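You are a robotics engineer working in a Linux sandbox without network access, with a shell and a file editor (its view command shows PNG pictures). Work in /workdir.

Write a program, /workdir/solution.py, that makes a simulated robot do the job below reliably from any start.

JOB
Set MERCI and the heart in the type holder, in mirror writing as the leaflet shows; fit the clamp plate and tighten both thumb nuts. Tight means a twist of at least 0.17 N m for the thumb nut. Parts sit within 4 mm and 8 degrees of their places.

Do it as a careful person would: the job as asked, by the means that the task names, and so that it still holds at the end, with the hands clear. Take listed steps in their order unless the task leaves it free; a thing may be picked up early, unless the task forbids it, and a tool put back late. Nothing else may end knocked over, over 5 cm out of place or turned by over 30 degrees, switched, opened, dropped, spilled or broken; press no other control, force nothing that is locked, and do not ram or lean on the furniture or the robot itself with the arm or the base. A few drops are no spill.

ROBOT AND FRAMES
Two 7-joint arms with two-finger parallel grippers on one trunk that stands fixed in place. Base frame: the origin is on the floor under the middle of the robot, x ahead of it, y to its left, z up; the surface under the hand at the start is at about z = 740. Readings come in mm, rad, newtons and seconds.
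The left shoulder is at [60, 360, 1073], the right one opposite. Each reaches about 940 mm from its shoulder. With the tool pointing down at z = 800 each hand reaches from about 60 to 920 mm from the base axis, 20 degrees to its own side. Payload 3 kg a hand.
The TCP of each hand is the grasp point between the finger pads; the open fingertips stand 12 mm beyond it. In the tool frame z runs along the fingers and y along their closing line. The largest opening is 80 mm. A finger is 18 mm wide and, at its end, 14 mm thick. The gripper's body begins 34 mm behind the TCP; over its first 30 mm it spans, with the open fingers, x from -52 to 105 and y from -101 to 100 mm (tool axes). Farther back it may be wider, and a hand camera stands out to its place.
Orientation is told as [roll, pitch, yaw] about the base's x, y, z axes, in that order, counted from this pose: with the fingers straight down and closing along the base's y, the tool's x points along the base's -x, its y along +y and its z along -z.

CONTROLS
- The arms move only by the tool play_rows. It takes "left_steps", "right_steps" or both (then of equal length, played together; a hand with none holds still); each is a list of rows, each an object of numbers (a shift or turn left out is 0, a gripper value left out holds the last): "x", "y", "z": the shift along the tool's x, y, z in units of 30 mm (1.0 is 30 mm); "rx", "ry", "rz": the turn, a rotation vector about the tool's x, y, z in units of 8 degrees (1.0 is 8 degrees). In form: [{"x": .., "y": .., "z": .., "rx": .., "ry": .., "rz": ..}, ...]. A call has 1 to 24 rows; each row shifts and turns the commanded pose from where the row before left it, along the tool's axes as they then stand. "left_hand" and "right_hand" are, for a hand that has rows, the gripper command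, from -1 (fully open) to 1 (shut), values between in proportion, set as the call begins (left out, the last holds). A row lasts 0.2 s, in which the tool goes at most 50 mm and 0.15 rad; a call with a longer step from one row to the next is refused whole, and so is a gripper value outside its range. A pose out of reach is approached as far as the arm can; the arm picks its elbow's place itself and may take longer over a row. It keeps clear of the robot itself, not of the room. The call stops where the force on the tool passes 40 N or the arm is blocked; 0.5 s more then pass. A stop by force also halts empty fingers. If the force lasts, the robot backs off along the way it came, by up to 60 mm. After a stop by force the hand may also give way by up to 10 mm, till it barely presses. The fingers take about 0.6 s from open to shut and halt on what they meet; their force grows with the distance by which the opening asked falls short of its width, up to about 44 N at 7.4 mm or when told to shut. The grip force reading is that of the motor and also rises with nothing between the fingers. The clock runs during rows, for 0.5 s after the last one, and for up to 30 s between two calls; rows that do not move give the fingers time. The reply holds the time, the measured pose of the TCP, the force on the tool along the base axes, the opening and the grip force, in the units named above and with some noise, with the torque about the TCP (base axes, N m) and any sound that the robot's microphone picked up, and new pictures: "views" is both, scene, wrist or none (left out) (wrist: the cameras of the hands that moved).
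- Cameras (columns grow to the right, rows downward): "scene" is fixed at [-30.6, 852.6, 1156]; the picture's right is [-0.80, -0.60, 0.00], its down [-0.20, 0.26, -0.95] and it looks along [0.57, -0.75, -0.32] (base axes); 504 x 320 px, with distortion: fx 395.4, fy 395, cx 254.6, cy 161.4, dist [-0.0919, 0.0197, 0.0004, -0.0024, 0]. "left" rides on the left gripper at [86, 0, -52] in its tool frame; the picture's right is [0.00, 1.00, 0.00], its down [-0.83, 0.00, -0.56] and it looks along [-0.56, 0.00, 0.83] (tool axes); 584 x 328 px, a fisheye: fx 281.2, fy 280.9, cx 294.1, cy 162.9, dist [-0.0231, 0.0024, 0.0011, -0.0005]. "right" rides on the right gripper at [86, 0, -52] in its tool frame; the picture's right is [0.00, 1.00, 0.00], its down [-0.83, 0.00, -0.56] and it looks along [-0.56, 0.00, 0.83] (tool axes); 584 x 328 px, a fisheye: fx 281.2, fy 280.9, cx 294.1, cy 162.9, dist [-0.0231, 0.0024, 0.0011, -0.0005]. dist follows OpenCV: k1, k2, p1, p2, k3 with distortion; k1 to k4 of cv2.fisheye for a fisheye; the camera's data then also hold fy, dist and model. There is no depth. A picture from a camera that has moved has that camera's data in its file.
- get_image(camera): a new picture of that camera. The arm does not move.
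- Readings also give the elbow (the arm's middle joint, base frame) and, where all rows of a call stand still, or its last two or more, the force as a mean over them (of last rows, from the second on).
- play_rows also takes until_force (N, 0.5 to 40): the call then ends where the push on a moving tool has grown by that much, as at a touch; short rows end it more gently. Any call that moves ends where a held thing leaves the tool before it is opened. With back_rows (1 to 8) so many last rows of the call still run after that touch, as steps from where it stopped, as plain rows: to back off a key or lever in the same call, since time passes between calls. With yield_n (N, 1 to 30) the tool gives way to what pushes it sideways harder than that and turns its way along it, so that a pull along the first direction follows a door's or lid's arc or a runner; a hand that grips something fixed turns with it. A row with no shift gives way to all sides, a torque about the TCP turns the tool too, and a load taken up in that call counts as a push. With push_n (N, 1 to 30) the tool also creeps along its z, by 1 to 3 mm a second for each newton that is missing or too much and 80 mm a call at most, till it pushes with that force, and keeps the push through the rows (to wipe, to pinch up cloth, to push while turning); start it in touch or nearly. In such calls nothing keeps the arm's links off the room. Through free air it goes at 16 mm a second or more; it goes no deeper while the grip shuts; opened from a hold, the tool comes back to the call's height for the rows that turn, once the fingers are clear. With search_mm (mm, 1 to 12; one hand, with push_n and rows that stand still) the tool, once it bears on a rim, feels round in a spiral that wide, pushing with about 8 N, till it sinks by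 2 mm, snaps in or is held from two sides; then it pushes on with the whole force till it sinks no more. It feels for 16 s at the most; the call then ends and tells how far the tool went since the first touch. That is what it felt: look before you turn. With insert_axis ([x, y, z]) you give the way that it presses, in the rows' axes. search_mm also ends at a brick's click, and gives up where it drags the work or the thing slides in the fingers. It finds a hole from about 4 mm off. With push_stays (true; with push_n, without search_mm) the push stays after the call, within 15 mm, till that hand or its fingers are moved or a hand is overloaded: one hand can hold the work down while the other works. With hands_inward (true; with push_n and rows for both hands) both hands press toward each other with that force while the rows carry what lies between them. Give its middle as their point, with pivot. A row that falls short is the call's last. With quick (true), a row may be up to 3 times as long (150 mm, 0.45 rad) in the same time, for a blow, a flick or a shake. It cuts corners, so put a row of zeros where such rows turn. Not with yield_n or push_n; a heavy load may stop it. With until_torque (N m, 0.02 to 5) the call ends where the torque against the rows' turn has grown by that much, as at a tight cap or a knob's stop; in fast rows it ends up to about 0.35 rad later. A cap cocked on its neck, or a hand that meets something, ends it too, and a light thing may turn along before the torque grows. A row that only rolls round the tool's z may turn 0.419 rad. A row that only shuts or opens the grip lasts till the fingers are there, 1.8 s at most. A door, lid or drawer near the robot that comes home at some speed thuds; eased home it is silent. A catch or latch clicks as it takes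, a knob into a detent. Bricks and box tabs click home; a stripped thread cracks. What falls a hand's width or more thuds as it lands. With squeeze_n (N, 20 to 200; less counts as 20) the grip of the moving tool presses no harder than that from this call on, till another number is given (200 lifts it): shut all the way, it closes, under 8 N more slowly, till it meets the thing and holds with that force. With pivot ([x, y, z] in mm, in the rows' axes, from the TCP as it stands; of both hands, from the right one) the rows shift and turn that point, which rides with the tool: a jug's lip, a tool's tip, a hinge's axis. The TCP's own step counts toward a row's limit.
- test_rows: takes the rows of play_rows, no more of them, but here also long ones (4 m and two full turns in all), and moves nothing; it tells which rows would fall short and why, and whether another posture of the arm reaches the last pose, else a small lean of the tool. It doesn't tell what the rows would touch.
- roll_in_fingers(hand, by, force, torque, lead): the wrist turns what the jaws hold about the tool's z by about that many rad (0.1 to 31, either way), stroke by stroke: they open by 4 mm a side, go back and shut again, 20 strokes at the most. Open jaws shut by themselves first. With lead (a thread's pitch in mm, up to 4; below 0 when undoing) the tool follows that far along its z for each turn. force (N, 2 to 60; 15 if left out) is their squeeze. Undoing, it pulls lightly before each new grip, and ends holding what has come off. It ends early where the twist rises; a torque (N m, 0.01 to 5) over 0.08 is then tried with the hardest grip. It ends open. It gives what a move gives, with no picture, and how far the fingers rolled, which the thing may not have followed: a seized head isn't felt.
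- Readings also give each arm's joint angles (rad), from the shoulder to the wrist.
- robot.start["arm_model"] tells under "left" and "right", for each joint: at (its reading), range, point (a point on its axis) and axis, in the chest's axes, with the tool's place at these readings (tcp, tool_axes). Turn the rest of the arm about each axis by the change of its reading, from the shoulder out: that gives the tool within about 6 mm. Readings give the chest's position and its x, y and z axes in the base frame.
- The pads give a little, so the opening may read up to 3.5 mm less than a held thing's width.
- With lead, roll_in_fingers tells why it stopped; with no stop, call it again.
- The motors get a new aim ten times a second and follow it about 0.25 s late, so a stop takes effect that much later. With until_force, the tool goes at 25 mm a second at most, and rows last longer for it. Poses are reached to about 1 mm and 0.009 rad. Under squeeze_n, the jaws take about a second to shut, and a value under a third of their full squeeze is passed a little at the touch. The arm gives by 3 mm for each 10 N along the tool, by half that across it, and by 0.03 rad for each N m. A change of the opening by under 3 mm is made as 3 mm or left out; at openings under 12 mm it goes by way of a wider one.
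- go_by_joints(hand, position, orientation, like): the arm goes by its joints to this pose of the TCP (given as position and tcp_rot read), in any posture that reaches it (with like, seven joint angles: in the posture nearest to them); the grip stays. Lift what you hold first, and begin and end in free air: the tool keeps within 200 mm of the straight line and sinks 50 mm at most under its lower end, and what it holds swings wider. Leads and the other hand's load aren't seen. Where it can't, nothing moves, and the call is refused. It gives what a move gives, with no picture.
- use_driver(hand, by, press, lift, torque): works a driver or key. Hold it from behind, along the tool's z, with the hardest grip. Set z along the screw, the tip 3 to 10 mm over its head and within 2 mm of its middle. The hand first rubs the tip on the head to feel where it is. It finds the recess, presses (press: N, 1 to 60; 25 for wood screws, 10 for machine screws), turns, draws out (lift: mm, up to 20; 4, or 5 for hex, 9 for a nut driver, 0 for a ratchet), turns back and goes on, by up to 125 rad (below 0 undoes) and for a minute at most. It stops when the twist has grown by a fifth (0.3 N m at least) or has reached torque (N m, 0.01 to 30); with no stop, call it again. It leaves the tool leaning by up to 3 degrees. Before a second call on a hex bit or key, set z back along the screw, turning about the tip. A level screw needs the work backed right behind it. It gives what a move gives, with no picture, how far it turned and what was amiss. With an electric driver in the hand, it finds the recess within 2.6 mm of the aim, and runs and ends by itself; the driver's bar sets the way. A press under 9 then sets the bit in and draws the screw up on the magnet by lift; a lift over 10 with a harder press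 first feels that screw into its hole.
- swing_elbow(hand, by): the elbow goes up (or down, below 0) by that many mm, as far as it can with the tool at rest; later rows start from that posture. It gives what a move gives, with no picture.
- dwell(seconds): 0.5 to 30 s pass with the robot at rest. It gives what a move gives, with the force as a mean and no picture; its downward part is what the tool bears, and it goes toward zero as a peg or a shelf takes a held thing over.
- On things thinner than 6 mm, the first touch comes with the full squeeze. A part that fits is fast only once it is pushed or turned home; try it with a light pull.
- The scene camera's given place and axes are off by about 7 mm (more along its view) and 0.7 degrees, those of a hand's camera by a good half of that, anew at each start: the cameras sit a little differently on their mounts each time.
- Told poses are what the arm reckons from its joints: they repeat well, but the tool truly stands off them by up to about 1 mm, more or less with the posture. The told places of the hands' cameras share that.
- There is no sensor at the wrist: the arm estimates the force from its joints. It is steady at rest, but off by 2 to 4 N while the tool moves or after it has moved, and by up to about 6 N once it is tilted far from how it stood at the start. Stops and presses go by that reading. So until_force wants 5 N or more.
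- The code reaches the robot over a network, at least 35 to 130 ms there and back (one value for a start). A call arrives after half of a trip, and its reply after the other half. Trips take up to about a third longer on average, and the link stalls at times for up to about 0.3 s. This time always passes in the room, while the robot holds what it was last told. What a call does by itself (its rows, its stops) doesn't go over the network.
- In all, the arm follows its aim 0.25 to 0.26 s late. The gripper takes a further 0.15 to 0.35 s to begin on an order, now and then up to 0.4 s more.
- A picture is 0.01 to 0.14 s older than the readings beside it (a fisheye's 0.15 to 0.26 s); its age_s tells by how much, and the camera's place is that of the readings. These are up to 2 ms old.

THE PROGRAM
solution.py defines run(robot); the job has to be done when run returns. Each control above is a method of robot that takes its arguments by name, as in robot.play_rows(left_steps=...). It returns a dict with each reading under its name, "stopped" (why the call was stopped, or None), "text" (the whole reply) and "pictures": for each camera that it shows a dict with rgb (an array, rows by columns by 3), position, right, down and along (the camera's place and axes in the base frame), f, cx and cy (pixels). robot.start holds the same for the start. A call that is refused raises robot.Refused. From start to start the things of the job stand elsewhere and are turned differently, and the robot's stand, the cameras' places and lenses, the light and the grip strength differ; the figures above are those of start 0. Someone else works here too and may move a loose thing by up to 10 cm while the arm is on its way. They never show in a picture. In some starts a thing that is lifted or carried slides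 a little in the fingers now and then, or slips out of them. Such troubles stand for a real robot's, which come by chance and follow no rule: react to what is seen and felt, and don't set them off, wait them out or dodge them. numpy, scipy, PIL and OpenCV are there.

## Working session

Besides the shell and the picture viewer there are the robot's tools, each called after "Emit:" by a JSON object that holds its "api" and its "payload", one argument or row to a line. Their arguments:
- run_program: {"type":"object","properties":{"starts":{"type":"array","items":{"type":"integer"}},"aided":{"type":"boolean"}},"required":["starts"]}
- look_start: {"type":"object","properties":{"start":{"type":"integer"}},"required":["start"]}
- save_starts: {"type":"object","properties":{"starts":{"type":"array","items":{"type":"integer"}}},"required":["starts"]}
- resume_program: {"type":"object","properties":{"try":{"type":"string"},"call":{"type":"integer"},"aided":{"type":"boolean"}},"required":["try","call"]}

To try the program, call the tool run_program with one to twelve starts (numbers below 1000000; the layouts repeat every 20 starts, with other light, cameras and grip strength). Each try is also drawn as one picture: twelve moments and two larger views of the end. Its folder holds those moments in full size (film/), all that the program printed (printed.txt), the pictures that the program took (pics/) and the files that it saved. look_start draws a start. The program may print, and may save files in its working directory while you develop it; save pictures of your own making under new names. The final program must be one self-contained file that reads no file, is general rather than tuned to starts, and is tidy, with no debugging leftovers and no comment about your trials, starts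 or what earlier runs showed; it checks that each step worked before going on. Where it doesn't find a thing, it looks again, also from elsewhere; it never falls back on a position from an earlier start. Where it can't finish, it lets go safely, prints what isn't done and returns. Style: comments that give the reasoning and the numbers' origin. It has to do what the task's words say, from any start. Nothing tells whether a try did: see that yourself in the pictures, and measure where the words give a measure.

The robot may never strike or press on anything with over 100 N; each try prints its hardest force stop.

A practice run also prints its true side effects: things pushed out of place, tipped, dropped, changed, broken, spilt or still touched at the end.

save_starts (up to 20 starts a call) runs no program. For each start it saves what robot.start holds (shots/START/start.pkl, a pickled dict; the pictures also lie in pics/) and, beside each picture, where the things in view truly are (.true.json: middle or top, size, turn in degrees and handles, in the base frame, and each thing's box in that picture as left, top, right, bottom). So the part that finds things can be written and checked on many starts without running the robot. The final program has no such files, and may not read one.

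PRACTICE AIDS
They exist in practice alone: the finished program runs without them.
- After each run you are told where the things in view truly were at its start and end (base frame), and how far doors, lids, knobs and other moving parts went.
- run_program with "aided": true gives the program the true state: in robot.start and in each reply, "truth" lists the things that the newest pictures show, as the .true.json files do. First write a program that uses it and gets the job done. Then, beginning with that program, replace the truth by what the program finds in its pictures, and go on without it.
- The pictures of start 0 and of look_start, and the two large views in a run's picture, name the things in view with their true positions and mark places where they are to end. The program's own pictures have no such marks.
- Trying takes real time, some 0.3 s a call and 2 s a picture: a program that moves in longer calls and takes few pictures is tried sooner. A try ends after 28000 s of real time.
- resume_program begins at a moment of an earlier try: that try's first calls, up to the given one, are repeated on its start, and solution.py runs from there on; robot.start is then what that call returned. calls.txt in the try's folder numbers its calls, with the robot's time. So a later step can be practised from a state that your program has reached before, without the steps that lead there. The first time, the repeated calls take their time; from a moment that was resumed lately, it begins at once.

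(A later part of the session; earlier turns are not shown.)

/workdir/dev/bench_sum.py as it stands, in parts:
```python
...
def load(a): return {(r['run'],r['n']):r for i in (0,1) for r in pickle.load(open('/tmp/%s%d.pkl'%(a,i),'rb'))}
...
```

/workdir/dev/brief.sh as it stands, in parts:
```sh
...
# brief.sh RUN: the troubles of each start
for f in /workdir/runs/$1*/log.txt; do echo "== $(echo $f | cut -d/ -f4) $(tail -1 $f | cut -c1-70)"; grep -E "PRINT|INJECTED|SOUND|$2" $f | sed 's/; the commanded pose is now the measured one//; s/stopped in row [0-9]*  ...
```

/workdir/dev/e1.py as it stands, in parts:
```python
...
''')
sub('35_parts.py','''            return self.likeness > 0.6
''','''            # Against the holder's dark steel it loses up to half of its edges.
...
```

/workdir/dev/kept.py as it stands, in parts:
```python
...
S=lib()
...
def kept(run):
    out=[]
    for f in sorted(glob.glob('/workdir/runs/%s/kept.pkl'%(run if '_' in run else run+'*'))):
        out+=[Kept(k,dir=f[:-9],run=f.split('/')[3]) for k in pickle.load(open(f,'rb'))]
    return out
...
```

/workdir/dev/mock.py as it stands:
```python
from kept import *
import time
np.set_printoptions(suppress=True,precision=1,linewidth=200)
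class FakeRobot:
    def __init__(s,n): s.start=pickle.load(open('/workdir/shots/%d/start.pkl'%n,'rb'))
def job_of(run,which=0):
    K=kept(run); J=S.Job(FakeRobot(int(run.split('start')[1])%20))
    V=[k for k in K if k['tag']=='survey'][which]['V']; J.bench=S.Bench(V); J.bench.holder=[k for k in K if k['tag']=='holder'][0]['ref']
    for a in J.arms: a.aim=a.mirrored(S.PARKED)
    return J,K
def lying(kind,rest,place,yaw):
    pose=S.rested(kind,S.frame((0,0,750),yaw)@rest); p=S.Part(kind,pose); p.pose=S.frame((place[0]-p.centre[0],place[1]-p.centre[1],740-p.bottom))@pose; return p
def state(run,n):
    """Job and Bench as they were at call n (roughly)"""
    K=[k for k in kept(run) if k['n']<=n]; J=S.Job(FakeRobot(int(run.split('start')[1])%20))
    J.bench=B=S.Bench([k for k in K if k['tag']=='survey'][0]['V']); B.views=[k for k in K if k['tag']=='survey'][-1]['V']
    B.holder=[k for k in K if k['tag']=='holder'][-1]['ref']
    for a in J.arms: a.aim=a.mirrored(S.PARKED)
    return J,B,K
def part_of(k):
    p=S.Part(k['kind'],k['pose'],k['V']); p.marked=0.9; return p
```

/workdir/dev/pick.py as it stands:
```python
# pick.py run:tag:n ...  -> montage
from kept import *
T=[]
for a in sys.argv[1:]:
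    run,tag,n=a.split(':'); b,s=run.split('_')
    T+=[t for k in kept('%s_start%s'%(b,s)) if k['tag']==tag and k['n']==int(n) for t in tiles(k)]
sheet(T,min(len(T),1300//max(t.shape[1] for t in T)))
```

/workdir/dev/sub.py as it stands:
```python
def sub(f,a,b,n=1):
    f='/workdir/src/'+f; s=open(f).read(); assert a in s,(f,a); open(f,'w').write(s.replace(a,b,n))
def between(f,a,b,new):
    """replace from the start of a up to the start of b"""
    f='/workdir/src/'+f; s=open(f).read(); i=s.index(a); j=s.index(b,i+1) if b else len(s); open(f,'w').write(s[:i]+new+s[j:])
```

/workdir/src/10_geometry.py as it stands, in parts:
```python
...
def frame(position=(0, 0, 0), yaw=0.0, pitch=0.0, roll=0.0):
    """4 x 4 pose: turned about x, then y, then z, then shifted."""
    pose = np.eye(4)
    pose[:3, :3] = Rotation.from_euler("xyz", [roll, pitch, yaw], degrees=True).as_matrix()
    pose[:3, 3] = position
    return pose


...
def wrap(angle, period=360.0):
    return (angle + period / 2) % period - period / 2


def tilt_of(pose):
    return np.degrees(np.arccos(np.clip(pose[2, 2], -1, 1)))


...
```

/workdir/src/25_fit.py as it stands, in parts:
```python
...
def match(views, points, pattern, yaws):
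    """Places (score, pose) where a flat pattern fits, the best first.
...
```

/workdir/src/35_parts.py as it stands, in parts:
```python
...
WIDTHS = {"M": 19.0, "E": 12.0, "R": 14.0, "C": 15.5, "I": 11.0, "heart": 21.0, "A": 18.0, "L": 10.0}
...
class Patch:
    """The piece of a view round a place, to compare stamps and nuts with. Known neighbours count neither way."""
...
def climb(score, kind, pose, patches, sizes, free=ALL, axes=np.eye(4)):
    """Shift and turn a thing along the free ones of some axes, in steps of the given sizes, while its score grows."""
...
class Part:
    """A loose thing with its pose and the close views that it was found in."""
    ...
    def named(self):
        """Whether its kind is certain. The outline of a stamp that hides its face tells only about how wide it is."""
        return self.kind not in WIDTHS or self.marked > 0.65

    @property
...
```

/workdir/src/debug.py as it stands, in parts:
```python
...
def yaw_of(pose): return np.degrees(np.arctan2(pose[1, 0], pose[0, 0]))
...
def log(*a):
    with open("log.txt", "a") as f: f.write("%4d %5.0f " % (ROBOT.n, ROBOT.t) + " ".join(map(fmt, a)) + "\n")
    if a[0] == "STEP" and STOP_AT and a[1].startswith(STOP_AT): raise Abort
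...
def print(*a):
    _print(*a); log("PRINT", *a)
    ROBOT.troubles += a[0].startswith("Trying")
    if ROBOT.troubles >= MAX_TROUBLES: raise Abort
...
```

```bash
cd /workdir && for s in 80 81 82 84; do echo "=== $s"; awk '{print} /not all stamps/{c=1} c&&/STEP/{exit}' runs/045_start$s/log.txt | grep -E "PRINT|examine|STEP|neighbour|last look" | cut -c1-150 | tail -32; done
```

```text
=== 80
  47    77 examine [514.0 157.0 750.0] I True 0.87 0.57 0.83 [515.3 158.0 745.5] 166.79 90.00
  52    92 examine [571.0 151.0 750.0] E True 0.82 0.95 0.84 [569.4 151.2 753.8] 6.81 0.00
  56   101 examine [556.0 4.0 750.0] nut False 0.00 0.99 0.41 [560.2 3.3 747.4] -145.93 170.40
  64   122 examine [352.0 238.0 750.0] M True 0.83 0.74 0.94 [356.8 241.5 753.8] -109.56 0.00
  68   130 examine [487.0 259.0 750.0] L True 0.82 0.76 0.82 [486.2 259.3 759.8] -88.86 0.00
  72   137 examine [421.0 310.0 750.0] A True 0.84 0.74 0.90 [424.0 311.4 759.8] -89.13 0.00
  88   177 examine [373.0 367.0 750.0] C True 0.78 0.76 0.88 [373.8 366.7 747.8] -3.01 90.00
  93   190 examine [322.0 373.0 750.0] R True 0.78 0.85 0.79 [326.1 371.8 753.8] 10.45 0.00
  99   204 examine [463.0 -218.0 750.0] nut True 0.90 0.96 0.98 [465.1 -220.2 745.5] -18.49 0.00
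 103   216 examine [607.0 388.0 750.0] heart True 0.83 0.80 0.94 [607.5 387.8 753.8] -35.75 0.00
 107   223 examine [430.0 631.0 750.0] L False 0.69 0.69 0.26 [434.6 627.3 756.7] -31.53 77.96
 111   232 examine [514.0 673.0 750.0] heart False 0.63 -0.01 0.17 [536.9 682.0 759.0] -93.78 70.95
 118   247 examine [481.0 -482.0 750.0] nut False 0.71 0.50 0.14 [482.6 -480.0 745.5] -126.70 0.00
 125   261 examine [565.0 673.0 750.0] M False 0.58 0.00 0.26 [573.6 681.2 733.3] -0.52 98.05
 129   272 examine [511.0 712.0 750.0] heart False 0.68 0.42 0.18 [526.4 692.5 776.9] -17.54 61.54
 135   290 examine [568.0 709.0 750.0] heart False 0.64 0.07 0.20 [559.5 690.6 779.8] 9.41 56.98
 135   290 PRINT Trying to set the stamp M: not all stamps and nuts were found.
 172   345 examine [583.0 61.0 750.0] nut True 0.90 0.94 0.90 [584.5 62.0 745.5] -48.30 0.00
 172   345 STEP set the stamp M
=== 81
  42    66 examine [409.0 -134.0 750.0] nut True 0.91 0.91 1.00 [407.6 -134.2 745.5] 28.22 0.00
  46    72 examine [409.0 -242.0 750.0] nut True 0.91 0.98 1.00 [408.5 -244.7 745.5] -1.68 0.00
  50    83 examine [400.0 151.0 750.0] E True 0.81 0.87 0.87 [400.8 152.0 753.8] -29.20 0.00
  54    95 examine [349.0 109.0 750.0] C True 0.81 0.86 0.99 [351.8 105.7 753.8] 33.24 0.00
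  65   121 examine [715.0 151.0 750.0] R True 0.77 0.58 0.77 [713.4 150.2 753.8] -147.85 0.00
  74   141 examine [541.0 208.0 750.0] L True 0.82 0.53 0.74 [536.1 207.8 759.8] -88.09 0.00
  78   149 examine [475.0 262.0 750.0] A True 0.85 0.77 0.87 [474.2 260.7 759.8] -88.22 0.00
  82   156 examine [688.0 280.0 750.0] M True 0.81 0.90 0.93 [687.3 281.3 753.8] 71.89 0.00
  86   164 examine [385.0 283.0 750.0] I True 0.80 0.75 0.83 [383.7 283.8 753.8] -178.19 0.00
  92   178 examine [532.0 -530.0 750.0] heart False 0.56 0.59 0.16 [530.3 -531.5 733.9] -55.82 0.00
  99   192 examine [466.0 427.0 750.0] heart True 0.84 0.92 0.91 [465.3 425.4 753.8] -42.06 0.00
 106   207 examine [478.0 -641.0 750.0] heart False 0.65 0.53 0.07 [495.6 -628.5 766.9] 93.99 48.15
 110   220 examine [532.0 -701.0 750.0] heart False 0.69 0.27 0.13 [536.4 -672.3 765.4] -175.09 50.13
 121   244 examine [487.0 580.0 750.0] L False 0.60 0.69 0.28 [480.8 577.8 758.5] 26.96 69.90
 121   244 PRINT Trying to set the stamp M: not all stamps and nuts were found.
 163   309 examine [712.0 151.0 750.0] R True 0.81 0.67 0.81 [713.8 150.4 753.8] -146.94 0.00
 167   317 examine [538.0 208.0 750.0] L True 0.85 0.83 0.87 [535.8 207.8 759.8] -91.64 0.00
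 167   317 STEP set the stamp M
=== 82
  42    64 examine [658.0 7.0 750.0] C True 0.81 0.79 0.91 [658.1 10.4 759.8] -147.58 0.00
  46    71 examine [637.0 55.0 750.0] L True 0.75 0.78 0.87 [636.1 58.4 759.8] -92.15 0.00
  50    80 examine [718.0 4.0 750.0] E True 0.80 0.80 0.88 [718.6 5.8 753.8] 51.11 0.00
  54    87 examine [499.0 52.0 750.0] R True 0.77 0.86 0.86 [498.1 52.0 753.8] 99.62 0.00
  58    94 examine [655.0 -269.0 750.0] nut True 0.86 0.87 0.88 [658.0 -272.2 745.5] 143.63 0.00
  62   102 examine [649.0 94.0 750.0] I True 0.77 0.80 0.86 [649.9 93.3 759.8] -103.59 0.00
  66   110 examine [577.0 109.0 750.0] A True 0.78 0.71 0.86 [573.9 110.8 759.8] -90.13 0.00
  70   117 examine [469.0 121.0 750.0] heart True 0.81 0.85 0.83 [467.2 121.6 753.8] -141.96 0.00
  74   127 examine [736.0 -389.0 750.0] nut True 0.88 0.94 0.94 [742.4 -392.1 745.5] 15.44 0.00
  80   139 examine [595.0 265.0 750.0] M True 0.83 0.81 0.86 [594.4 263.8 753.8] 7.23 0.00
  80   139 STEP set the stamp M
  83   145 last look M True 0.89 0.84 0.82 [-0.2 -0.4 -0.0 0.0 -0.0 1.6]
  91   158 PRINT Trying to set the stamp M: the M has slid in the fingers.
 131   216 neighbour L True 0.72 0.95 0.91 [0.0 0.0 0.0]
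 133   218 neighbour I True 0.80 0.95 0.93 [0.0 0.6 0.0]
 137   223 examine [658.0 112.0 750.0] I False 0.01 0.95 0.54 [647.9 94.3 761.2] -105.02 7.13
 142   240 examine [595.0 262.0 750.0] L False 0.00 0.51 0.14 [574.2 262.2 714.3] 92.69 0.00
 142   240 PRINT Trying to set the stamp M: not all stamps and nuts were found.
 179   295 examine [559.0 223.0 750.0] M True 0.77 0.74 0.88 [558.6 221.3 753.8] 4.53 0.00
 179   295 STEP set the stamp M
=== 84
  42    68 examine [340.0 10.0 750.0] E True 0.76 0.86 0.78 [340.4 9.0 753.8] 139.95 0.00
  49    88 examine [334.0 52.0 750.0] I True 0.80 0.80 0.91 [338.1 54.2 753.8] -113.04 0.00
  53    98 examine [316.0 190.0 750.0] R True 0.84 0.89 0.88 [319.0 191.9 753.8] 169.64 0.00
  57   106 examine [562.0 157.0 750.0] heart True 0.86 0.88 0.94 [563.5 160.1 753.8] -128.58 0.00
  65   126 examine [301.0 -137.0 750.0] nut True 0.82 0.86 0.91 [300.8 -133.2 751.5] 9.20 0.00
  69   134 examine [490.0 -158.0 750.0] nut True 0.90 0.85 0.85 [494.8 -157.5 745.5] 33.01 0.00
  73   143 examine [484.0 259.0 750.0] L True 0.84 0.67 0.76 [486.4 258.5 759.8] -90.69 0.00
  80   163 examine [319.0 256.0 750.0] C True 0.84 0.86 0.92 [324.6 255.5 753.8] 87.37 0.00
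  84   173 examine [421.0 313.0 750.0] A True 0.90 0.81 0.88 [423.7 312.2 759.8] -91.09 0.00
  88   182 examine [355.0 430.0 750.0] L False 0.00 -0.03 0.17 [382.4 427.2 685.0] -120.22 0.00
  95   200 examine [478.0 -479.0 750.0] L False 0.53 0.56 0.25 [485.2 -480.2 736.6] -18.79 0.00
 102   216 examine [433.0 631.0 750.0] A False 0.74 0.25 0.35 [432.8 626.9 754.8] -126.21 55.13
 109   231 examine [424.0 -590.0 750.0] heart False 0.65 0.00 0.12 [433.2 -588.0 754.4] 176.46 114.11
 116   249 examine [517.0 673.0 750.0] heart False 0.63 0.00 0.24 [535.3 683.5 768.4] -95.12 73.57
 122   266 examine [565.0 673.0 750.0] heart False 0.64 0.28 0.27 [561.2 681.0 768.8] 170.06 44.17
 128   284 examine [514.0 712.0 750.0] heart False 0.64 -0.00 0.19 [532.1 698.8 775.2] 13.08 66.87
 135   301 examine [481.0 -650.0 750.0] heart False 0.62 0.47 0.19 [485.3 -648.2 740.0] 17.94 39.76
 142   317 examine [568.0 709.0 750.0] heart False 0.63 -0.01 0.18 [544.4 691.9 765.4] -13.91 72.17
 142   317 PRINT Trying to set the stamp M: not all stamps and nuts were found.
 183   378 examine [421.0 457.0 750.0] M True 0.86 0.91 0.90 [423.5 457.8 753.8] -26.38 0.00
 183   378 STEP set the stamp M
```

```bash
cd /workdir/dev && cat > t84.py <<'EOF'
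from mock import *
import re,os
names={'M':'letter m','E':'letter e','R':'letter r','C':'letter c','I':'letter i','heart':'heart','A':'letter a','L':'letter l'}
out=[]
for d in sorted(glob.glob('/workdir/runs/0[34]*')):
    run=d.split('/')[-1]
    if int(run[:3])<31 or not os.path.exists(d+'/kept.pkl'): continue
    L={}
    for l in open(d+'/log.txt'):
        m=re.match(r'\s*(\d+)\s+\d+ examine \[.*?\] (\w+) (\w+) (\S+) (\S+) (\S+) ',l)
        if m: L[int(m[1])]=(m[2],m[3]=='True',float(m[4]),float(m[5]),float(m[6]))
    for k in kept(run):
        if k['tag']!='examine' or k['n'] not in L or k['kind']=='nut': continue
        kind,found,like,marked,edges=L[k['n']]
        if not found or S.tilt_of(k['pose'])>30: continue
        c=S.Part(k['kind'],k['pose']).centre
        T=[t for v in k['views'] for t in v['truth'] or [] if np.hypot(*(np.array(t['centre'][:2])-c[:2]))<8 and 'stamp' in t['name']]
        ok=bool(T) and names[kind] in T[0]['name'] and abs(S.wrap(T[0]['yaw']-S.yaw_of(k['pose']),180 if kind=='I' else 360))<15
        out.append((marked,ok,run,k['n'],kind,len(k['views']),T and T[0]['name']))
out.sort()
print(len(out),'wrong',sum(not o[1] for o in out))
for o in out:
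    if o[0]<0.69 or not o[1]: print(o)
EOF
python3 t84.py; python3 pick.py 045_81:examine:65 045_81:examine:163
```

```text
Traceback (most recent call last):
  File "/workdir/dev/t84.py", line 18, in <module>
    ok=bool(T) and names[kind] in T[0]['name'] and abs(S.wrap(T[0]['yaw']-S.yaw_of(k['pose']),180 if kind=='I' else 360))<15
                                                                          ^^^^^^^^
AttributeError: module 'sol' has no attribute 'yaw_of'
```

View /workdir/pics/m1.png

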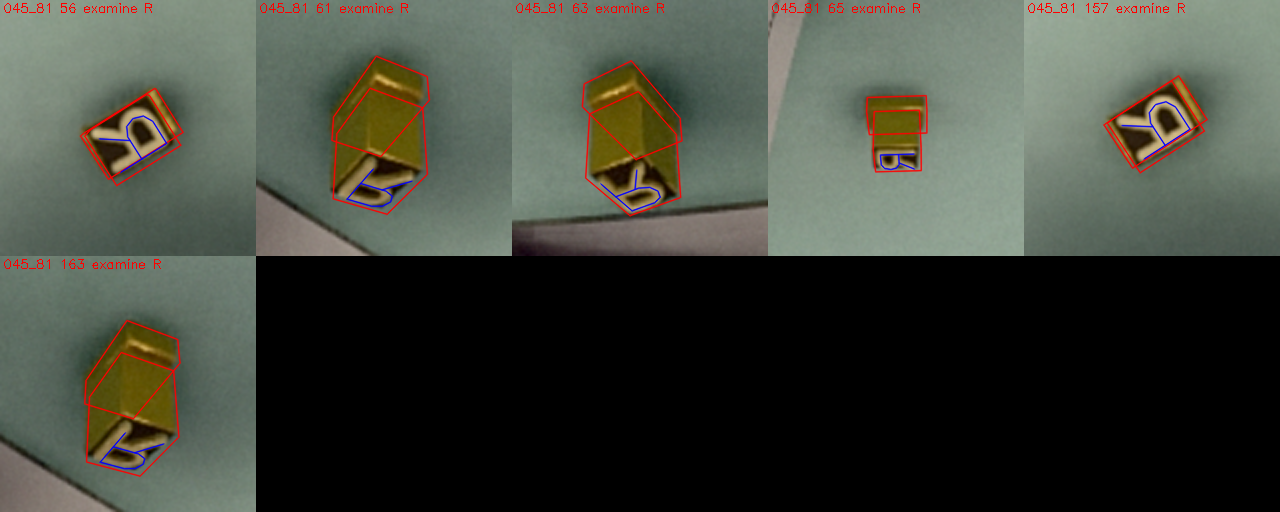

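```bash
cd /workdir/dev && sed -i 's/S.yaw_of(k\[.pose.\])/np.degrees(np.arctan2(k["pose"][1,0],k["pose"][0,0]))/' t84.py && cat >> t84.py <<'EOF'
pickle.dump(out,open('/tmp/marked.pkl','wb'))
EOF
python3 t84.py
```

```text
433 wrong 0
(0.49, np.True_, '044_start84', 78, 'L', 4, 'letter l stamp')
(0.53, np.True_, '045_start81', 74, 'L', 4, 'letter l stamp')
(0.58, np.True_, '045_start81', 65, 'R', 4, 'letter r stamp')
(0.6, np.True_, '032_start65', 51, 'R', 4, 'letter r stamp')
(0.64, np.True_, '038_start68', 84, 'A', 4, 'letter a stamp')
(0.64, np.True_, '038_start71', 62, 'L', 4, 'letter l stamp')
(0.65, np.True_, '038_start66', 58, 'E', 2, 'letter e stamp')
(0.66, np.True_, '038_start68', 64, 'I', 2, 'letter i stamp')
(0.66, np.True_, '044_start81', 65, 'R', 4, 'letter r stamp')
(0.67, np.True_, '038_start68', 59, 'L', 4, 'letter l stamp')
(0.67, np.True_, '042_start76', 68, 'A', 2, 'letter a stamp')
(0.67, np.True_, '045_start81', 163, 'R', 2, 'letter r stamp')
(0.67, np.True_, '045_start84', 73, 'L', 2, 'letter l stamp')
(0.68, np.True_, '032_start65', 77, 'C', 2, 'letter c stamp')
(0.68, np.True_, '043_start76', 68, 'A', 2, 'letter a stamp')
(0.68, np.True_, '044_start81', 81, 'I', 2, 'letter i stamp')
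```

```bash
cd /workdir/dev && cat > t85.py <<'EOF'
from mock import *
import re,os
from functools import partial
names={'M':'letter m','E':'letter e','R':'letter r','C':'letter c','I':'letter i','heart':'heart','A':'letter a','L':'letter l'}
part=int(sys.argv[1]); out=[]; i=0
def loose(kind,pose,patches):
    score=lambda kind,pose,p: p.marked(kind,pose)[0]
    vw=np.array([(S.climb(score,kind,pose,p,(0.6,0.3),(1,1,0,0,0,0))[0],p.marked(kind,pose)[1]) for p in patches]).T
    return vw[0]@vw[1]/max(1,vw[1].sum())
for d in sorted(glob.glob('/workdir/runs/0[234]*')):
    run=d.split('/')[-1]
    if int(run[:3])<27 or not os.path.exists(d+'/kept.pkl'): continue
    L={}
    for l in open(d+'/log.txt'):
        m=re.match(r'\s*(\d+)\s+\d+ examine \[.*?\] (\w+) (\w+) (\S+) (\S+) (\S+) ',l)
        if m: L[int(m[1])]=(m[2],m[3]=='True',float(m[4]),float(m[5]),float(m[6]))
    for k in kept(run):
        if k['tag']!='examine' or k['n'] not in L or k['kind']=='nut': continue
        kind,found,like,marked,edges=L[k['n']]
        if not found: continue
        i+=1
        tilt=S.tilt_of(k['pose'])
        if i%2!=part or (marked>0.72 and tilt<30 and i%10>1): continue
        c=S.Part(k['kind'],k['pose']).centre
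        T=[t for v in k['views'] for t in v.get('truth') or [] if np.hypot(*(np.array(t['centre'][:2])-c[:2]))<8 and 'stamp' in t['name']]
        if not T: continue
        ok=names[kind] in T[0]['name']
        try: P=[S.Patch(v,c,k['B']) for v in k['V']]
        except Exception as e: continue
        new=loose(kind,k['pose'],P)
        others=[(loose(kk,k['pose']@S.frame(yaw=y),P),kk,y) for kk in S.WIDTHS for y in (0,180) if not (kk==kind and (y==0 or kk=='I'))]
        out.append((marked,new,max(others),ok,run,k['n'],kind,round(tilt),len(k['views'])))
pickle.dump(out,open('/tmp/marked%d.pkl'%part,'wb'))
EOF
(python3 t85.py 0 & python3 t85.py 1; wait); python3 - <<'EOF'
import pickle,numpy as np
o=pickle.load(open('/tmp/marked0.pkl','rb'))+pickle.load(open('/tmp/marked1.pkl','rb'))
up=[x for x in o if x[7]<30]; ly=[x for x in o if x[7]>=30]
print(len(up),'upright new marks: min',np.sort([x[1] for x in up])[:10].round(2),'best other: max',np.sort([x[2][0] for x in up])[-10:].round(2))
for x in sorted(up,key=lambda x:x[1]-x[2][0])[:6]: print('%.2f -> %.2f other %.2f %s %s'%(x[0],x[1],*x[2]),x[3:])
print('lying',len(ly))
for x in sorted(ly,key=lambda x:x[1]):
    if x[1]<0.8 or not x[3]: print('%.2f -> %.2f other %.2f %s %s'%(x[0],x[1],*x[2]),x[3:])
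EOF
```

```text
Traceback (most recent call last):
  File "/workdir/dev/t85.py", line 16, in <module>
    if m: L[int(m[1])]=(m[2],m[3]=='True',float(m[4]),float(m[5]),float(m[6]))
                                                                  ~~~~~^^^^^^
ValueError: could not convert string to float: '[515.4'
Traceback (most recent call last):
  File "/workdir/dev/t85.py", line 16, in <module>
    if m: L[int(m[1])]=(m[2],m[3]=='True',float(m[4]),float(m[5]),float(m[6]))
                                                                  ~~~~~^^^^^^
ValueError: could not convert string to float: '[515.4'
Traceback (most recent call last):
  File "<stdin>", line 2, in <module>
FileNotFoundError: [Errno 2] No such file or directory: '/tmp/marked0.pkl'
```

```bash
cd /workdir/dev && sed -i 's/int(run\[:3\])<27/int(run[:3])<31/' t85.py && (python3 t85.py 0 & python3 t85.py 1; wait); cat > t86.py <<'EOF'
import pickle,numpy as np
o=pickle.load(open('/tmp/marked0.pkl','rb'))+pickle.load(open('/tmp/marked1.pkl','rb'))
up=[x for x in o if x[7]<30]; ly=[x for x in o if x[7]>=30]
print(len(up),'upright new marks: min',np.sort([x[1] for x in up])[:10].round(2),'best other: max',np.sort([x[2][0] for x in up])[-10:].round(2))
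for x in sorted(up,key=lambda x:x[1]-x[2][0])[:6]: print('%.2f -> %.2f other %.2f %s %s'%(x[0],x[1],*x[2]),x[3:])
print('lying',len(ly))
for x in sorted(ly,key=lambda x:x[1]):
    if x[1]<0.85 or not x[3]: print('%.2f -> %.2f other %.2f %s %s'%(x[0],x[1],*x[2]),x[3:])
EOF
python3 t86.py
```

```text
117 upright new marks: min [0.62 0.68 0.69 0.7  0.71 0.71 0.72 0.72 0.73 0.73] best other: max [0.67 0.67 0.67 0.69 0.69 0.7  0.72 0.72 0.73 0.73]
0.75 -> 0.75 other 0.72 L 180 (True, '038_start71', 50, 'I', 0, 2)
0.70 -> 0.71 other 0.65 L 180 (True, '038_start69', 54, 'I', 0, 2)
0.73 -> 0.80 other 0.72 L 0 (True, '045_start80', 314, 'I', 0, 2)
0.66 -> 0.73 other 0.65 L 180 (True, '038_start68', 64, 'I', 0, 2)
0.68 -> 0.77 other 0.67 L 0 (True, '044_start81', 81, 'I', 0, 2)
0.85 -> 0.86 other 0.73 L 0 (True, '031_start58', 46, 'I', 0, 2)
lying 35
-0.02 -> -0.00 other 0.09 L 180 (False, '042_start74', 198, 'R', 98, 4)
0.00 -> 0.00 other 0.00 heart 180 (False, '032_start60', 81, 'R', 90, 4)
0.00 -> 0.00 other 0.00 heart 180 (False, '042_start73', 300, 'M', 98, 4)
0.00 -> 0.00 other 0.00 heart 180 (False, '043_start77', 185, 'E', 98, 4)
0.00 -> 0.00 other 0.00 heart 180 (False, '044_start80', 82, 'R', 90, 4)
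0.00 -> 0.00 other 0.00 heart 180 (False, '031_start55', 265, 'R', 98, 4)
0.04 -> 0.04 other 0.22 heart 0 (False, '042_start73', 328, 'M', 98, 4)
0.05 -> 0.14 other 0.24 heart 0 (False, '042_start73', 350, 'M', 98, 4)
0.18 -> 0.18 other 0.38 C 0 (False, '043_start73', 405, 'E', 98, 4)
0.20 -> 0.22 other 0.42 L 0 (False, '043_start73', 352, 'E', 98, 4)
0.22 -> 0.23 other 0.40 C 0 (False, '043_start73', 301, 'E', 98, 4)
0.35 -> 0.36 other 0.25 C 180 (True, '031_start54', 447, 'C', 98, 4)
0.37 -> 0.37 other 0.43 L 0 (True, '043_start73', 456, 'C', 98, 4)
0.43 -> 0.44 other 0.33 L 180 (True, '042_start74', 225, 'C', 98, 4)
0.57 -> 0.59 other 0.54 L 0 (True, '045_start80', 47, 'I', 90, 4)
0.56 -> 0.64 other 0.47 L 0 (True, '032_start60', 47, 'I', 90, 4)
0.67 -> 0.67 other 0.46 C 180 (True, '031_start53', 210, 'C', 98, 4)
0.65 -> 0.68 other 0.55 L 0 (True, '044_start80', 46, 'I', 90, 4)
0.68 -> 0.68 other 0.42 M 180 (True, '032_start61', 205, 'M', 90, 4)
0.71 -> 0.74 other 0.50 M 180 (True, '031_start55', 141, 'M', 90, 4)
0.75 -> 0.75 other 0.50 C 180 (True, '043_start73', 197, 'C', 90, 4)
0.76 -> 0.76 other 0.55 C 180 (True, '043_start72', 345, 'C', 90, 4)
0.75 -> 0.76 other 0.70 L 0 (True, '044_start80', 223, 'I', 90, 4)
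0.76 -> 0.76 other 0.51 L 0 (True, '045_start80', 88, 'C', 90, 4)
0.76 -> 0.77 other 0.61 L 0 (True, '032_start60', 217, 'I', 90, 4)
0.77 -> 0.77 other 0.55 E 0 (True, '042_start76', 146, 'R', 90, 4)
0.77 -> 0.77 other 0.54 L 180 (True, '045_start81', 396, 'I', 98, 4)
0.78 -> 0.78 other 0.43 M 180 (True, '044_start81', 155, 'M', 94, 4)
0.73 -> 0.78 other 0.67 L 0 (True, '045_start80', 296, 'I', 90, 4)
0.80 -> 0.80 other 0.50 L 0 (True, '043_start76', 83, 'R', 90, 4)
0.83 -> 0.83 other 0.55 L 0 (True, '045_start81', 367, 'I', 98, 4)
0.84 -> 0.84 other 0.64 L 0 (True, '044_start87', 100, 'I', 90, 4)
0.84 -> 0.84 other 0.68 L 180 (True, '038_start67', 102, 'I', 90, 4)
```

```bash
cd /workdir/dev && cat > e4.py <<'EOF'
from sub import *
sub('35_parts.py','''        return self.kind not in WIDTHS or self.marked > 0.65
''','''        # One that stands and has been seen from all sides is known even where the views disagree by a millimetre.
        seen_round = len(self.views) > 2 and tilt_of(self.pose) < 1
        return self.kind not in WIDTHS or self.marked > (0.45 if seen_round else 0.65)
''')
EOF
python3 e4.py; python3 pick.py 045_84:holder:446 045_84:holder:488
```

```text
(no output)
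```

View /workdir/pics/m1.png

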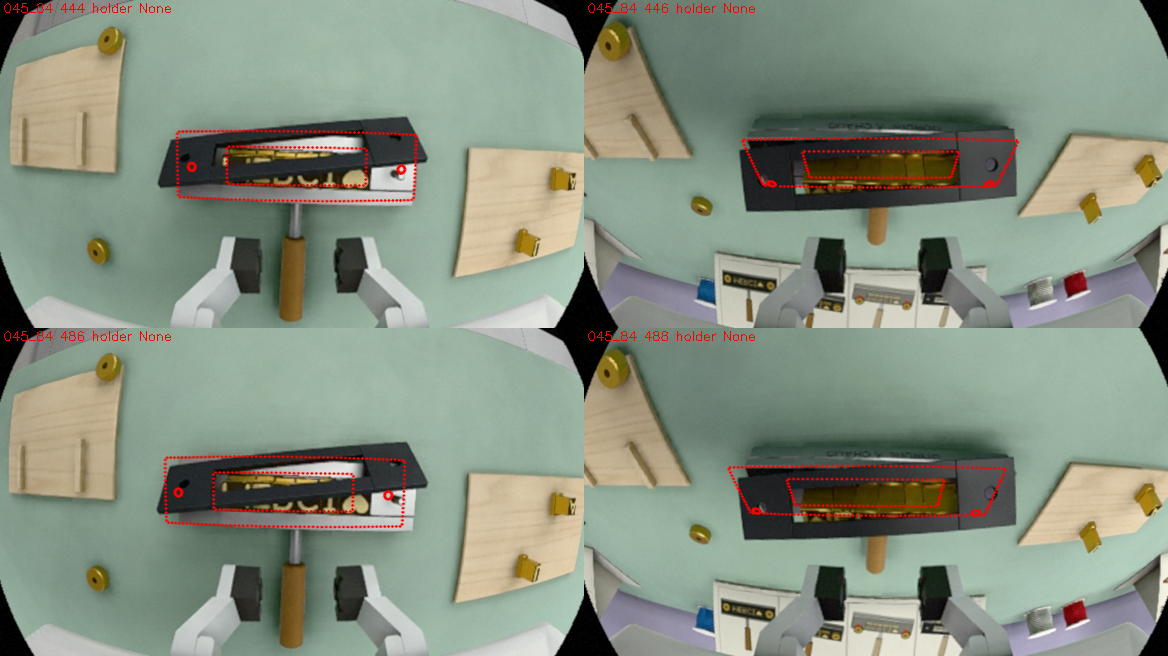

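```bash
cd /workdir && awk '$1>=597' runs/045_start87/log.txt | grep -E "PRINT|INJECTED|SOUND|plan|last look|bump|miss|grip|hold p| plate 0" | grep -v "in place\|STEP\|  test" | sed 's/; the commanded pose is now the measured one//; s/stopped in row [0-9]* (.* hand): //' | cut -c1-190 | awk '!($3=="plate" && $4<0.5)' | head -70; echo; awk '$1>=800' runs/045_start81/log.txt | grep -v "in place\|  test" | cut -c1-190 | head -60
```

```text
 597  1094 plan plate {'cramped': True} right [282.9 -11.0 784.3 180.9 -27.3 0.1] [441.5 94.2 755.5 180.0 20.0 0.0] [66.2 0.5 15.5]
 600  1103 last look plate True 0.61 0.00 0.00 [-0.1 -0.1 0.0 -0.0 -0.0 0.0]
 603  1107 bump [0.1 0.1 3.9 -0.0 -0.2 0.1] [-1.9 1.6 -0.3]
 603  1107 PRINT Trying to set the stamp E: the fingers met something on their way to the plate.
 644  1176 plate 0.61 [268.0 -80.0 754.0] [274.8 -77.6 774.8] 46.92
 648  1187 plate 0.57 [271.0 -80.0 781.0] [274.6 -77.6 775.2] 47.23
 657  1212 plan plate {'cramped': True} right [270.5 -107.8 796.3 105.7 26.2 30.3] [427.9 -2.0 766.3 90.0 30.0 0.0] [-30.0 19.1 13.8]
 661  1226 last look plate True 0.70 0.00 0.00 [-0.6 0.2 -0.0 0.0 -0.0 -0.4]
 664  1231 bump [1.5 0.4 3.0 -0.1 -0.5 0.2] [-1.4 0.6 1.3]
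 664  1231 PRINT Trying to set the stamp E: the fingers met something on their way to the plate.
 704  1299 plate 0.62 [268.0 -80.0 754.0] [274.6 -77.6 775.2] 47.12
 708  1310 plate 0.63 [277.0 -80.0 781.0] [275.0 -77.6 775.7] 47.32
 712  1320 plate 0.58 [265.0 -83.0 740.0] [274.8 -77.7 775.1] 47.45
 718  1333 plan plate {'cramped': True} left [282.9 -11.1 784.5 1.0 27.3 -0.3] [595.1 322.6 755.5 -60.0 -20.0 0.0] [66.2 0.5 15.5]
 725  1353 last look plate True 0.62 0.00 0.00 [-1.4 -0.1 0.0 -0.0 -0.0 -0.1]
 728  1358 bump [0.3 -0.5 3.9 -0.5 0.1 -0.4] [0.8 0.4 2.3]
 728  1358 PRINT Trying to set the stamp E: the fingers met something on their way to the plate.
 766  1420 plate 0.63 [268.0 -80.0 754.0] [274.3 -77.8 775.3] 47.23
 770  1431 plate 0.57 [274.0 -77.0 781.0] [274.4 -77.3 775.5] 47.52
 774  1442 plate 0.51 [268.0 -77.0 740.0] [274.5 -77.8 775.2] 47.36
 781  1458 plan plate {'cramped': True} right [270.2 -107.7 797.2 106.0 26.9 30.9] [444.8 -5.0 766.3 120.0 30.0 -0.0] [-30.0 19.1 13.8]
 785  1470 last look plate True 0.78 0.00 0.00 [-0.4 -0.0 -0.0 0.0 -0.0 0.1]
 788  1475 bump [1.4 0.2 2.2 0.1 -0.1 -0.1] [-0.3 0.0 5.5]
 788  1475 PRINT Trying to set the stamp E: the fingers met something on their way to the plate.
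 828  1543 plate 0.62 [268.0 -80.0 754.0] [274.3 -77.7 775.5] 47.40
 832  1554 plate 0.58 [271.0 -80.0 781.0] [274.3 -77.6 775.5] 47.47
 836  1563 plate 0.55 [268.0 -80.0 740.0] [274.1 -77.9 775.0] 47.51
 841  1578 plan plate {'cramped': True} right [282.4 -11.3 784.4 0.9 27.4 -0.3] [441.5 94.2 755.5 -0.0 -20.0 0.0] [66.2 0.5 15.5]
 844  1588 last look plate True 0.55 0.00 0.00 [-1.3 1.6 0.0 -0.0 -0.0 -0.1]
 847  1592 bump [0.0 0.1 3.7 0.0 -0.0 -0.0] [-3.3 1.6 -2.2]
 847  1592 PRINT Trying to set the stamp E: the fingers met something on their way to the plate.
 885  1656 plate 0.64 [268.0 -80.0 754.0] [274.2 -77.6 775.1] 47.16
 889  1666 plate 0.64 [277.0 -80.0 781.0] [274.3 -77.7 775.2] 47.38
 893  1675 plate 0.54 [265.0 -80.0 740.0] [274.1 -77.5 774.7] 47.34
 899  1689 plan plate {'cramped': True} right [270.6 -107.7 797.5 106.3 26.7 31.0] [444.8 -5.0 766.8 120.0 30.0 -0.0] [-30.0 19.3 14.2]
 903  1700 last look plate True 0.73 0.00 0.00 [-0.5 0.2 -0.0 0.0 -0.0 -0.1]
 906  1705 grip 9.60 11.11 [0.6 0.5 1.7 0.0 -0.0 -0.2]
 907  1706 miss the held thing left the tool [0.7 -0.3 1.3 0.0 -0.0 -0.1] [287.1 -107.9 829.9 106.2 26.7 31.0] [-87.3 -20.8 138.1 138.6 11.0 66.7 -59.3]
 907  1706 PRINT Trying to set the stamp E: the right arm was the held thing left the tool.
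 947  1772 plate 0.67 [298.0 -86.0 754.0] [298.4 -85.7 760.2] 10.77
 953  1789 plate 0.68 [298.0 -89.0 740.0] [298.6 -86.3 760.3] 10.58
 957  1798 plate 0.65 [301.0 -83.0 781.0] [298.5 -86.0 759.9] 12.12
 957  1798 plan plate {'cramped': True} left [309.0 -151.9 772.4 7.3 -9.4 0.6] [441.5 -38.2 755.5 -0.0 -20.0 0.0] [66.2 -0.5 15.5]
 963  1818 last look plate True 0.59 0.00 0.00 [1.3 -2.6 0.0 0.0 -0.0 0.2]
 966  1823 grip 35.30 35.50 [0.9 0.2 -0.1 0.1 0.2 -0.2]
 968  1825 hold plate 0.71 [-3.5 0.1 2.0 0.3 0.0 1.4] 35.30
 970  1828 hold plate 0.93 [-4.4 0.0 2.5 0.5 0.1 -0.1] 35.30
 970  1828 PRINT Trying to set the stamp E: the plate has slid in the fingers.
1014  1898 plate 0.70 [298.0 -86.0 754.0] [298.5 -86.3 760.2] 10.67
1020  1915 plate 0.68 [298.0 -86.0 740.0] [298.3 -86.6 760.2] 10.61
1024  1924 plate 0.53 [301.0 -95.0 781.0] [298.1 -86.5 768.5] 19.85
1024  1924 plan plate {'cramped': True} right [309.9 -151.8 772.3 187.7 -30.7 -0.6] [442.5 -35.2 755.5 180.0 -20.0 0.0] [66.2 0.5 15.5]
1027  1934 last look plate True 0.63 0.00 0.00 [-0.0 -0.0 -0.0 0.0 -0.0 0.0]
1030  1938 grip 35.30 35.50 [0.2 0.4 -0.5 -0.3 -0.0 0.5]
1032  1941 hold plate 0.61 [0.8 -0.1 -0.9 0.2 -0.0 -0.5] 35.30
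1034  1943 hold plate 0.71 [-0.6 -0.1 0.6 -0.2 -0.0 -0.2] 35.30
1038  1950 PRINT Trying to fit the clamp plate: the plate had to be moved.
1078  2012 plate 0.99 [442.0 31.0 740.0] [442.6 30.7 742.5] 0.00
1078  2012 plan plate {'cramped': False} left [442.6 30.7 753.0 -90.8 -0.0 0.0] [613.0 286.0 753.0 -90.0 0.0 0.0] [0.0 0.0 13.0]
1084  2029 last look plate True 0.96 0.00 0.00 [-0.3 -0.6 -0.0 0.0 -0.0 -0.0]
1087  2035 grip 39.60 40.00 [-0.1 -0.7 -0.4 -0.0 0.1 0.1]
1089  2038 hold plate 0.83 [-0.8 -0.0 0.3 0.0 -0.2 0.0] 39.60
1091  2042 hold plate 0.78 [0.0 -0.0 0.0 0.0 0.0 0.0] 39.60
1095  2048 PRINT Trying to fit the clamp plate: the plate had to be moved.
1135  2114 plate 0.91 [610.0 286.0 740.0] [612.8 286.8 742.5] 0.00
1135  2114 plan plate {'cramped': False} left [612.8 286.8 753.0 -90.1 -0.0 -0.0] [442.0 28.0 753.0 -90.0 0.0 0.0] [0.0 0.0 13.0]
1138  2122 last look plate True 0.94 0.00 0.00 [-0.2 -0.6 -0.0 0.0 -0.0 -0.0]
1141  2128 grip 39.60 40.00 [0.8 0.7 0.2 -0.2 0.1 -0.1]
1143  2130 hold plate 0.81 [-0.3 -0.0 0.5 -0.0 -0.1 -0.2] 39.60
1145  2134 hold plate 0.81 [0.0 0.0 -0.0 0.0 0.0 -0.0] 39.60

 804  1345 find holder 0.82 0.92 [553.1 -61.5 740.0] 9.03
 808  1359 plate 0.98 [406.0 31.0 740.0] [407.2 30.1 742.5] 0.00
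 808  1359 STEP fit the clamp plate
 808  1359 plan plate {'fine': True} right [407.2 30.1 753.0 60.2 0.0 0.0] [553.1 -61.5 772.5 9.0 -0.0 -0.0] [0.0 0.0 13.0]
 811  1364 last look plate True 0.94 0.00 0.00 [-0.3 -0.5 -0.0 -0.0 0.0 -0.2]
 814  1370 grip 39.60 40.00 [-0.5 0.8 0.2 -0.1 -0.0 -0.1]
 816  1372 hold plate 0.86 [-1.0 0.0 0.7 -0.0 -0.1 -0.2] 39.60
 818  1375 hold plate 0.74 [-0.0 -0.0 -0.0 -0.0 -0.0 0.0] 39.60
 818  1375 holder 0.81 [0.3 -1.0 -0.0 -0.0 -0.0 0.1]
 821  1380 press plate 6 21.50 -0.11 [0.6 -0.2 17.4] [1.2 2.2 -0.6]
 823  1384 press plate 6 15.50 -0.31 [0.1 0.1 -0.3] [0.7 2.4 3.9]
 825  1386 holder 0.89 [-0.7 0.2 -0.0 -0.0 0.0 0.1]
 825  1386 STEP put thumb nut 1 on its stud
 825  1386 plan nut {'fine': True} right [406.5 -245.2 754.5 13.3 10.0 -0.0] [618.4 -51.6 785.5 9.3 10.0 -0.0] [-2.0 0.0 14.5]
 828  1391 last look nut True 0.91 0.98 0.87 [-0.2 0.0 0.0 0.0 0.0 0.0]
 831  1396 grip 23.30 24.00 [0.4 -0.0 0.9 0.1 0.1 0.2]
 833  1399 hold nut 0.70 [-0.7 -0.1 0.0 0.0 0.0 0.0] 23.30
 836  1404 INJECTED DROP nut over [12.3 7.5 -0.0]
 837  1405 PRINT Trying to put thumb nut 1 on its stud: injected drop.
 871  1448 find holder 0.83 1.00 [553.6 -62.0 740.0] 9.43
 875  1461 plate 0.91 [553.0 -62.0 754.0] [552.8 -61.8 761.8] 0.00
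 875  1461 plan plate {'cramped': True} right [552.8 -61.8 772.3 9.2 0.0 -0.0] [406.0 31.0 753.0 0.0 0.0 0.0] [0.0 0.0 13.0]
 878  1469 last look plate True 0.85 0.00 0.00 [5.7 -0.2 -0.0 0.0 -0.0 -0.0]
 878  1469 PRINT Trying to put thumb nut 1 on its stud: the plate is not where it was.
 911  1510 find holder 0.80 0.97 [553.9 -62.5 740.0] 9.45
 920  1533 examine [670.0 -38.0 750.0] nut True 0.81 0.90 0.95 [669.6 -38.6 751.1] 50.97 147.48
 920  1533 STEP put thumb nut 1 on its stud
 920  1533 plan nut {'fine': True} left [407.6 -134.2 753.5 13.2 0.0 0.0] [621.4 -51.3 784.5 9.5 0.0 0.0] [0.0 0.0 13.5]
 925  1549 last look nut True 0.91 0.99 0.86 [-1.2 -0.7 0.0 0.0 0.0 0.0]
 928  1554 grip 23.70 24.00 [0.3 -1.0 -0.2 0.1 -0.0 -0.0]
 930  1557 hold nut 0.78 [-0.3 -0.1 1.1 -0.0 0.0 0.0] 23.70
 932  1560 hold nut 0.88 [-0.4 0.1 0.1 -0.0 0.0 0.0] 23.30
 932  1560 holder 0.47 [-1.0 -0.7 -0.0 -0.0 0.0 0.6]
 935  1565 press nut 6 4.00 -1.52 [0.2 -0.0 -1.5] [-0.4 -0.2 3.0]
 937  1567 holder 0.80 [-1.3 0.7 -0.0 -0.0 0.0 -1.4]
 937  1567 STEP put thumb nut 2 on its stud
 937  1567 PRINT Trying to put thumb nut 2 on its stud: no hand can take the nut.
 971  1615 find holder 0.80 0.90 [554.1 -62.3 740.0] 9.40
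 973  1621 neighbour A True 0.81 0.95 0.81 [-0.0 -0.2 0.0]
 975  1623 neighbour L True 0.79 0.96 0.86 [0.0 1.2 0.0]
 984  1644 examine [673.0 -38.0 750.0] nut True 0.82 0.91 0.94 [669.5 -38.2 750.8] -102.32 149.90
 984  1644 STEP put thumb nut 2 on its stud
 984  1644 PRINT Trying to put thumb nut 2 on its stud: no hand can take the nut.
 987  1660 unwind right [339.8 -670.1 1120.0 -20.0 -0.0 -0.0] [-9.9 -4.4 1.4 23.9 0.6 11.9 -5.4]
1018  1698 find holder 0.82 0.98 [553.4 -62.5 740.0] 9.42
1020  1704 neighbour A True 0.81 0.94 0.82 [0.6 0.0 0.0]
1022  1706 neighbour L True 0.77 0.95 0.86 [0.2 1.2 0.0]
1031  1728 examine [673.0 -38.0 750.0] nut True 0.80 0.91 0.93 [669.7 -38.4 750.8] -73.91 149.27
1031  1728 STEP put thumb nut 2 on its stud
1031  1728 PRINT Trying to put thumb nut 2 on its stud: no hand can take the nut.
1064  1779 find holder 0.84 0.95 [554.1 -62.3 740.0] 9.36
1066  1785 neighbour A True 0.82 0.94 0.81 [0.4 -0.0 0.0]
1068  1787 neighbour L True 0.78 0.96 0.89 [0.2 1.0 0.0]
1077  1809 examine [673.0 -38.0 750.0] nut True 0.81 0.91 0.95 [669.4 -38.6 751.0] 61.75 147.46
1077  1809 STEP put thumb nut 2 on its stud
1077  1809 PRINT Trying to put thumb nut 2 on its stud: no hand can take the nut.
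1077  1809 real time 1659.07 in calls 1253.55 MB 412
```

```bash
cd /workdir && awk '$1>=860 && $1<=925' runs/045_start81/log.txt | grep "in place" | cut -c1-150; grep -h "in place plate" runs/0[34]*/log.txt | awk '{print $6}' | sort -n | tr '\n' ' '; cd dev; python3 pick.py 045_81:examine:920 045_81:place:871:plate
```

```text
 871  1448 in place M 0.00 0.84 [-1.0 -0.4 -0.0 0.0 0.0 0.0]
 871  1448 in place E 0.00 0.84 [-1.3 -0.4 0.0 -0.0 -0.0 -0.8]
 871  1448 in place R 0.00 0.68 [-1.8 -0.0 -0.0 0.0 0.0 0.0]
 871  1448 in place C 0.00 0.77 [-2.0 -0.1 0.0 -0.0 -0.0 -2.5]
 871  1448 in place I 0.00 0.83 [-2.0 0.2 -0.0 0.0 0.0 0.0]
 871  1448 in place heart 0.00 0.90 [-0.9 1.2 -0.0 0.0 0.0 0.8]
 871  1448 in place plate 0.60 0.00 [-0.4 0.1 -0.0 0.0 -0.0 -0.2]
 911  1510 in place M 0.00 0.93 [-1.2 -0.2 0.0 0.0 0.0 0.0]
 911  1510 in place E 0.00 0.92 [-1.4 -0.2 -0.0 0.0 -0.0 -0.8]
 911  1510 in place R 0.00 0.88 [-1.6 0.2 0.0 0.0 -0.0 -0.8]
 911  1510 in place C 0.00 0.87 [-1.8 0.1 -0.0 -0.0 -0.0 0.0]
 911  1510 in place I 0.00 0.91 [-1.7 0.3 0.0 0.0 0.0 -0.0]
 911  1510 in place heart 0.00 0.95 [-0.6 1.0 0.0 0.0 0.0 0.0]
 911  1510 in place plate 0.73 0.00 [-1.0 0.3 -0.0 0.0 -0.0 -0.2]
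 911  1510 in place nut 1 0.28 0.00 [-0.0 0.2 0.4 -0.0 -0.0 0.0]
 911  1510 in place nut 2 0.17 0.00 [-0.3 0.0 -0.1 -0.0 -0.0 0.0]
0.03 0.03 0.04 0.05 0.05 0.05 0.05 0.05 0.05 0.05 0.06 0.06 0.06 0.06 0.09 0.09 0.09 0.09 0.09 0.09 0.10 0.10 0.10 0.10 0.10 0.11 0.11 0.12 0.12 0.12 0.12 0.12 0.12 0.12 0.12 0.12 0.13 0.13 0.13 0.13 0.13 0.13 0.13 0.13 0.13 0.13 0.13 0.13 0.13 0.14 0.14 0.14 0.14 0.14 0.15 0.15 0.15 0.15 0.15 0.15 0.15 0.15 0.15 0.15 0.15 0.15 0.15 0.15 0.15 0.15 0.16 0.16 0.16 0.16 0.16 0.16 0.16 0.16 0.16 0.16 0.16 0.16 0.17 0.17 0.17 0.17 0.17 0.18 0.18 0.18 0.18 0.18 0.18 0.18 0.19 0.19 0.19 0.19 0.19 0.19 0.20 0.20 0.20 0.20 0.20 0.20 0.20 0.20 0.20 0.20 0.21 0.21 0.21 0.21 0.21 0.22 0.22 0.22 0.22 0.22 0.22 0.23 0.23 0.23 0.23 0.24 0.24 0.24 0.25 0.25 0.25 0.26 0.26 0.26 0.26 0.26 0.27 0.27 0.27 0.27 0.28 0.33 0.34 0.39 0.40 0.41 0.41 0.41 0.41 0.42 0.42 0.42 0.60 0.62 0.63 0.64 0.64 0.65 0.68 0.69 0.70 0.73 0.74 0.75 0.76 0.78 0.79 0.81 0.81 0.82 0.83 0.83 0.83 0.83 0.83 0.84 0.85 0.85 0.86 0.86 0.86 0.86 0.86 0.87 0.87 0.89 0.89 0.90 0.91 0.91 0.91 0.92 0.92 0.92 0.92 0.92 0.92 0.93 0.94 0.94 0.94 0.94 0.95 0.95 0.95 0.95 0.95 0.95 0.95 0.96 0.98 0.99 1.00 Traceback (most recent call last):
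  File "/workdir/dev/pick.py", line 5, in <module>
    run,tag,n=a.split(':'); b,s=run.split('_')
    ^^^^^^^^^
ValueError: too many values to unpack (expected 3)
```

```bash
cd /workdir/dev && cat pick.py
```

```text
# pick.py run:tag:n ...  -> montage
from kept import *
T=[]
for a in sys.argv[1:]:
    run,tag,n=a.split(':'); b,s=run.split('_')
    T+=[t for k in kept('%s_start%s'%(b,s)) if k['tag']==tag and k['n']==int(n) for t in tiles(k)]
sheet(T,min(len(T),1300//max(t.shape[1] for t in T)))
```

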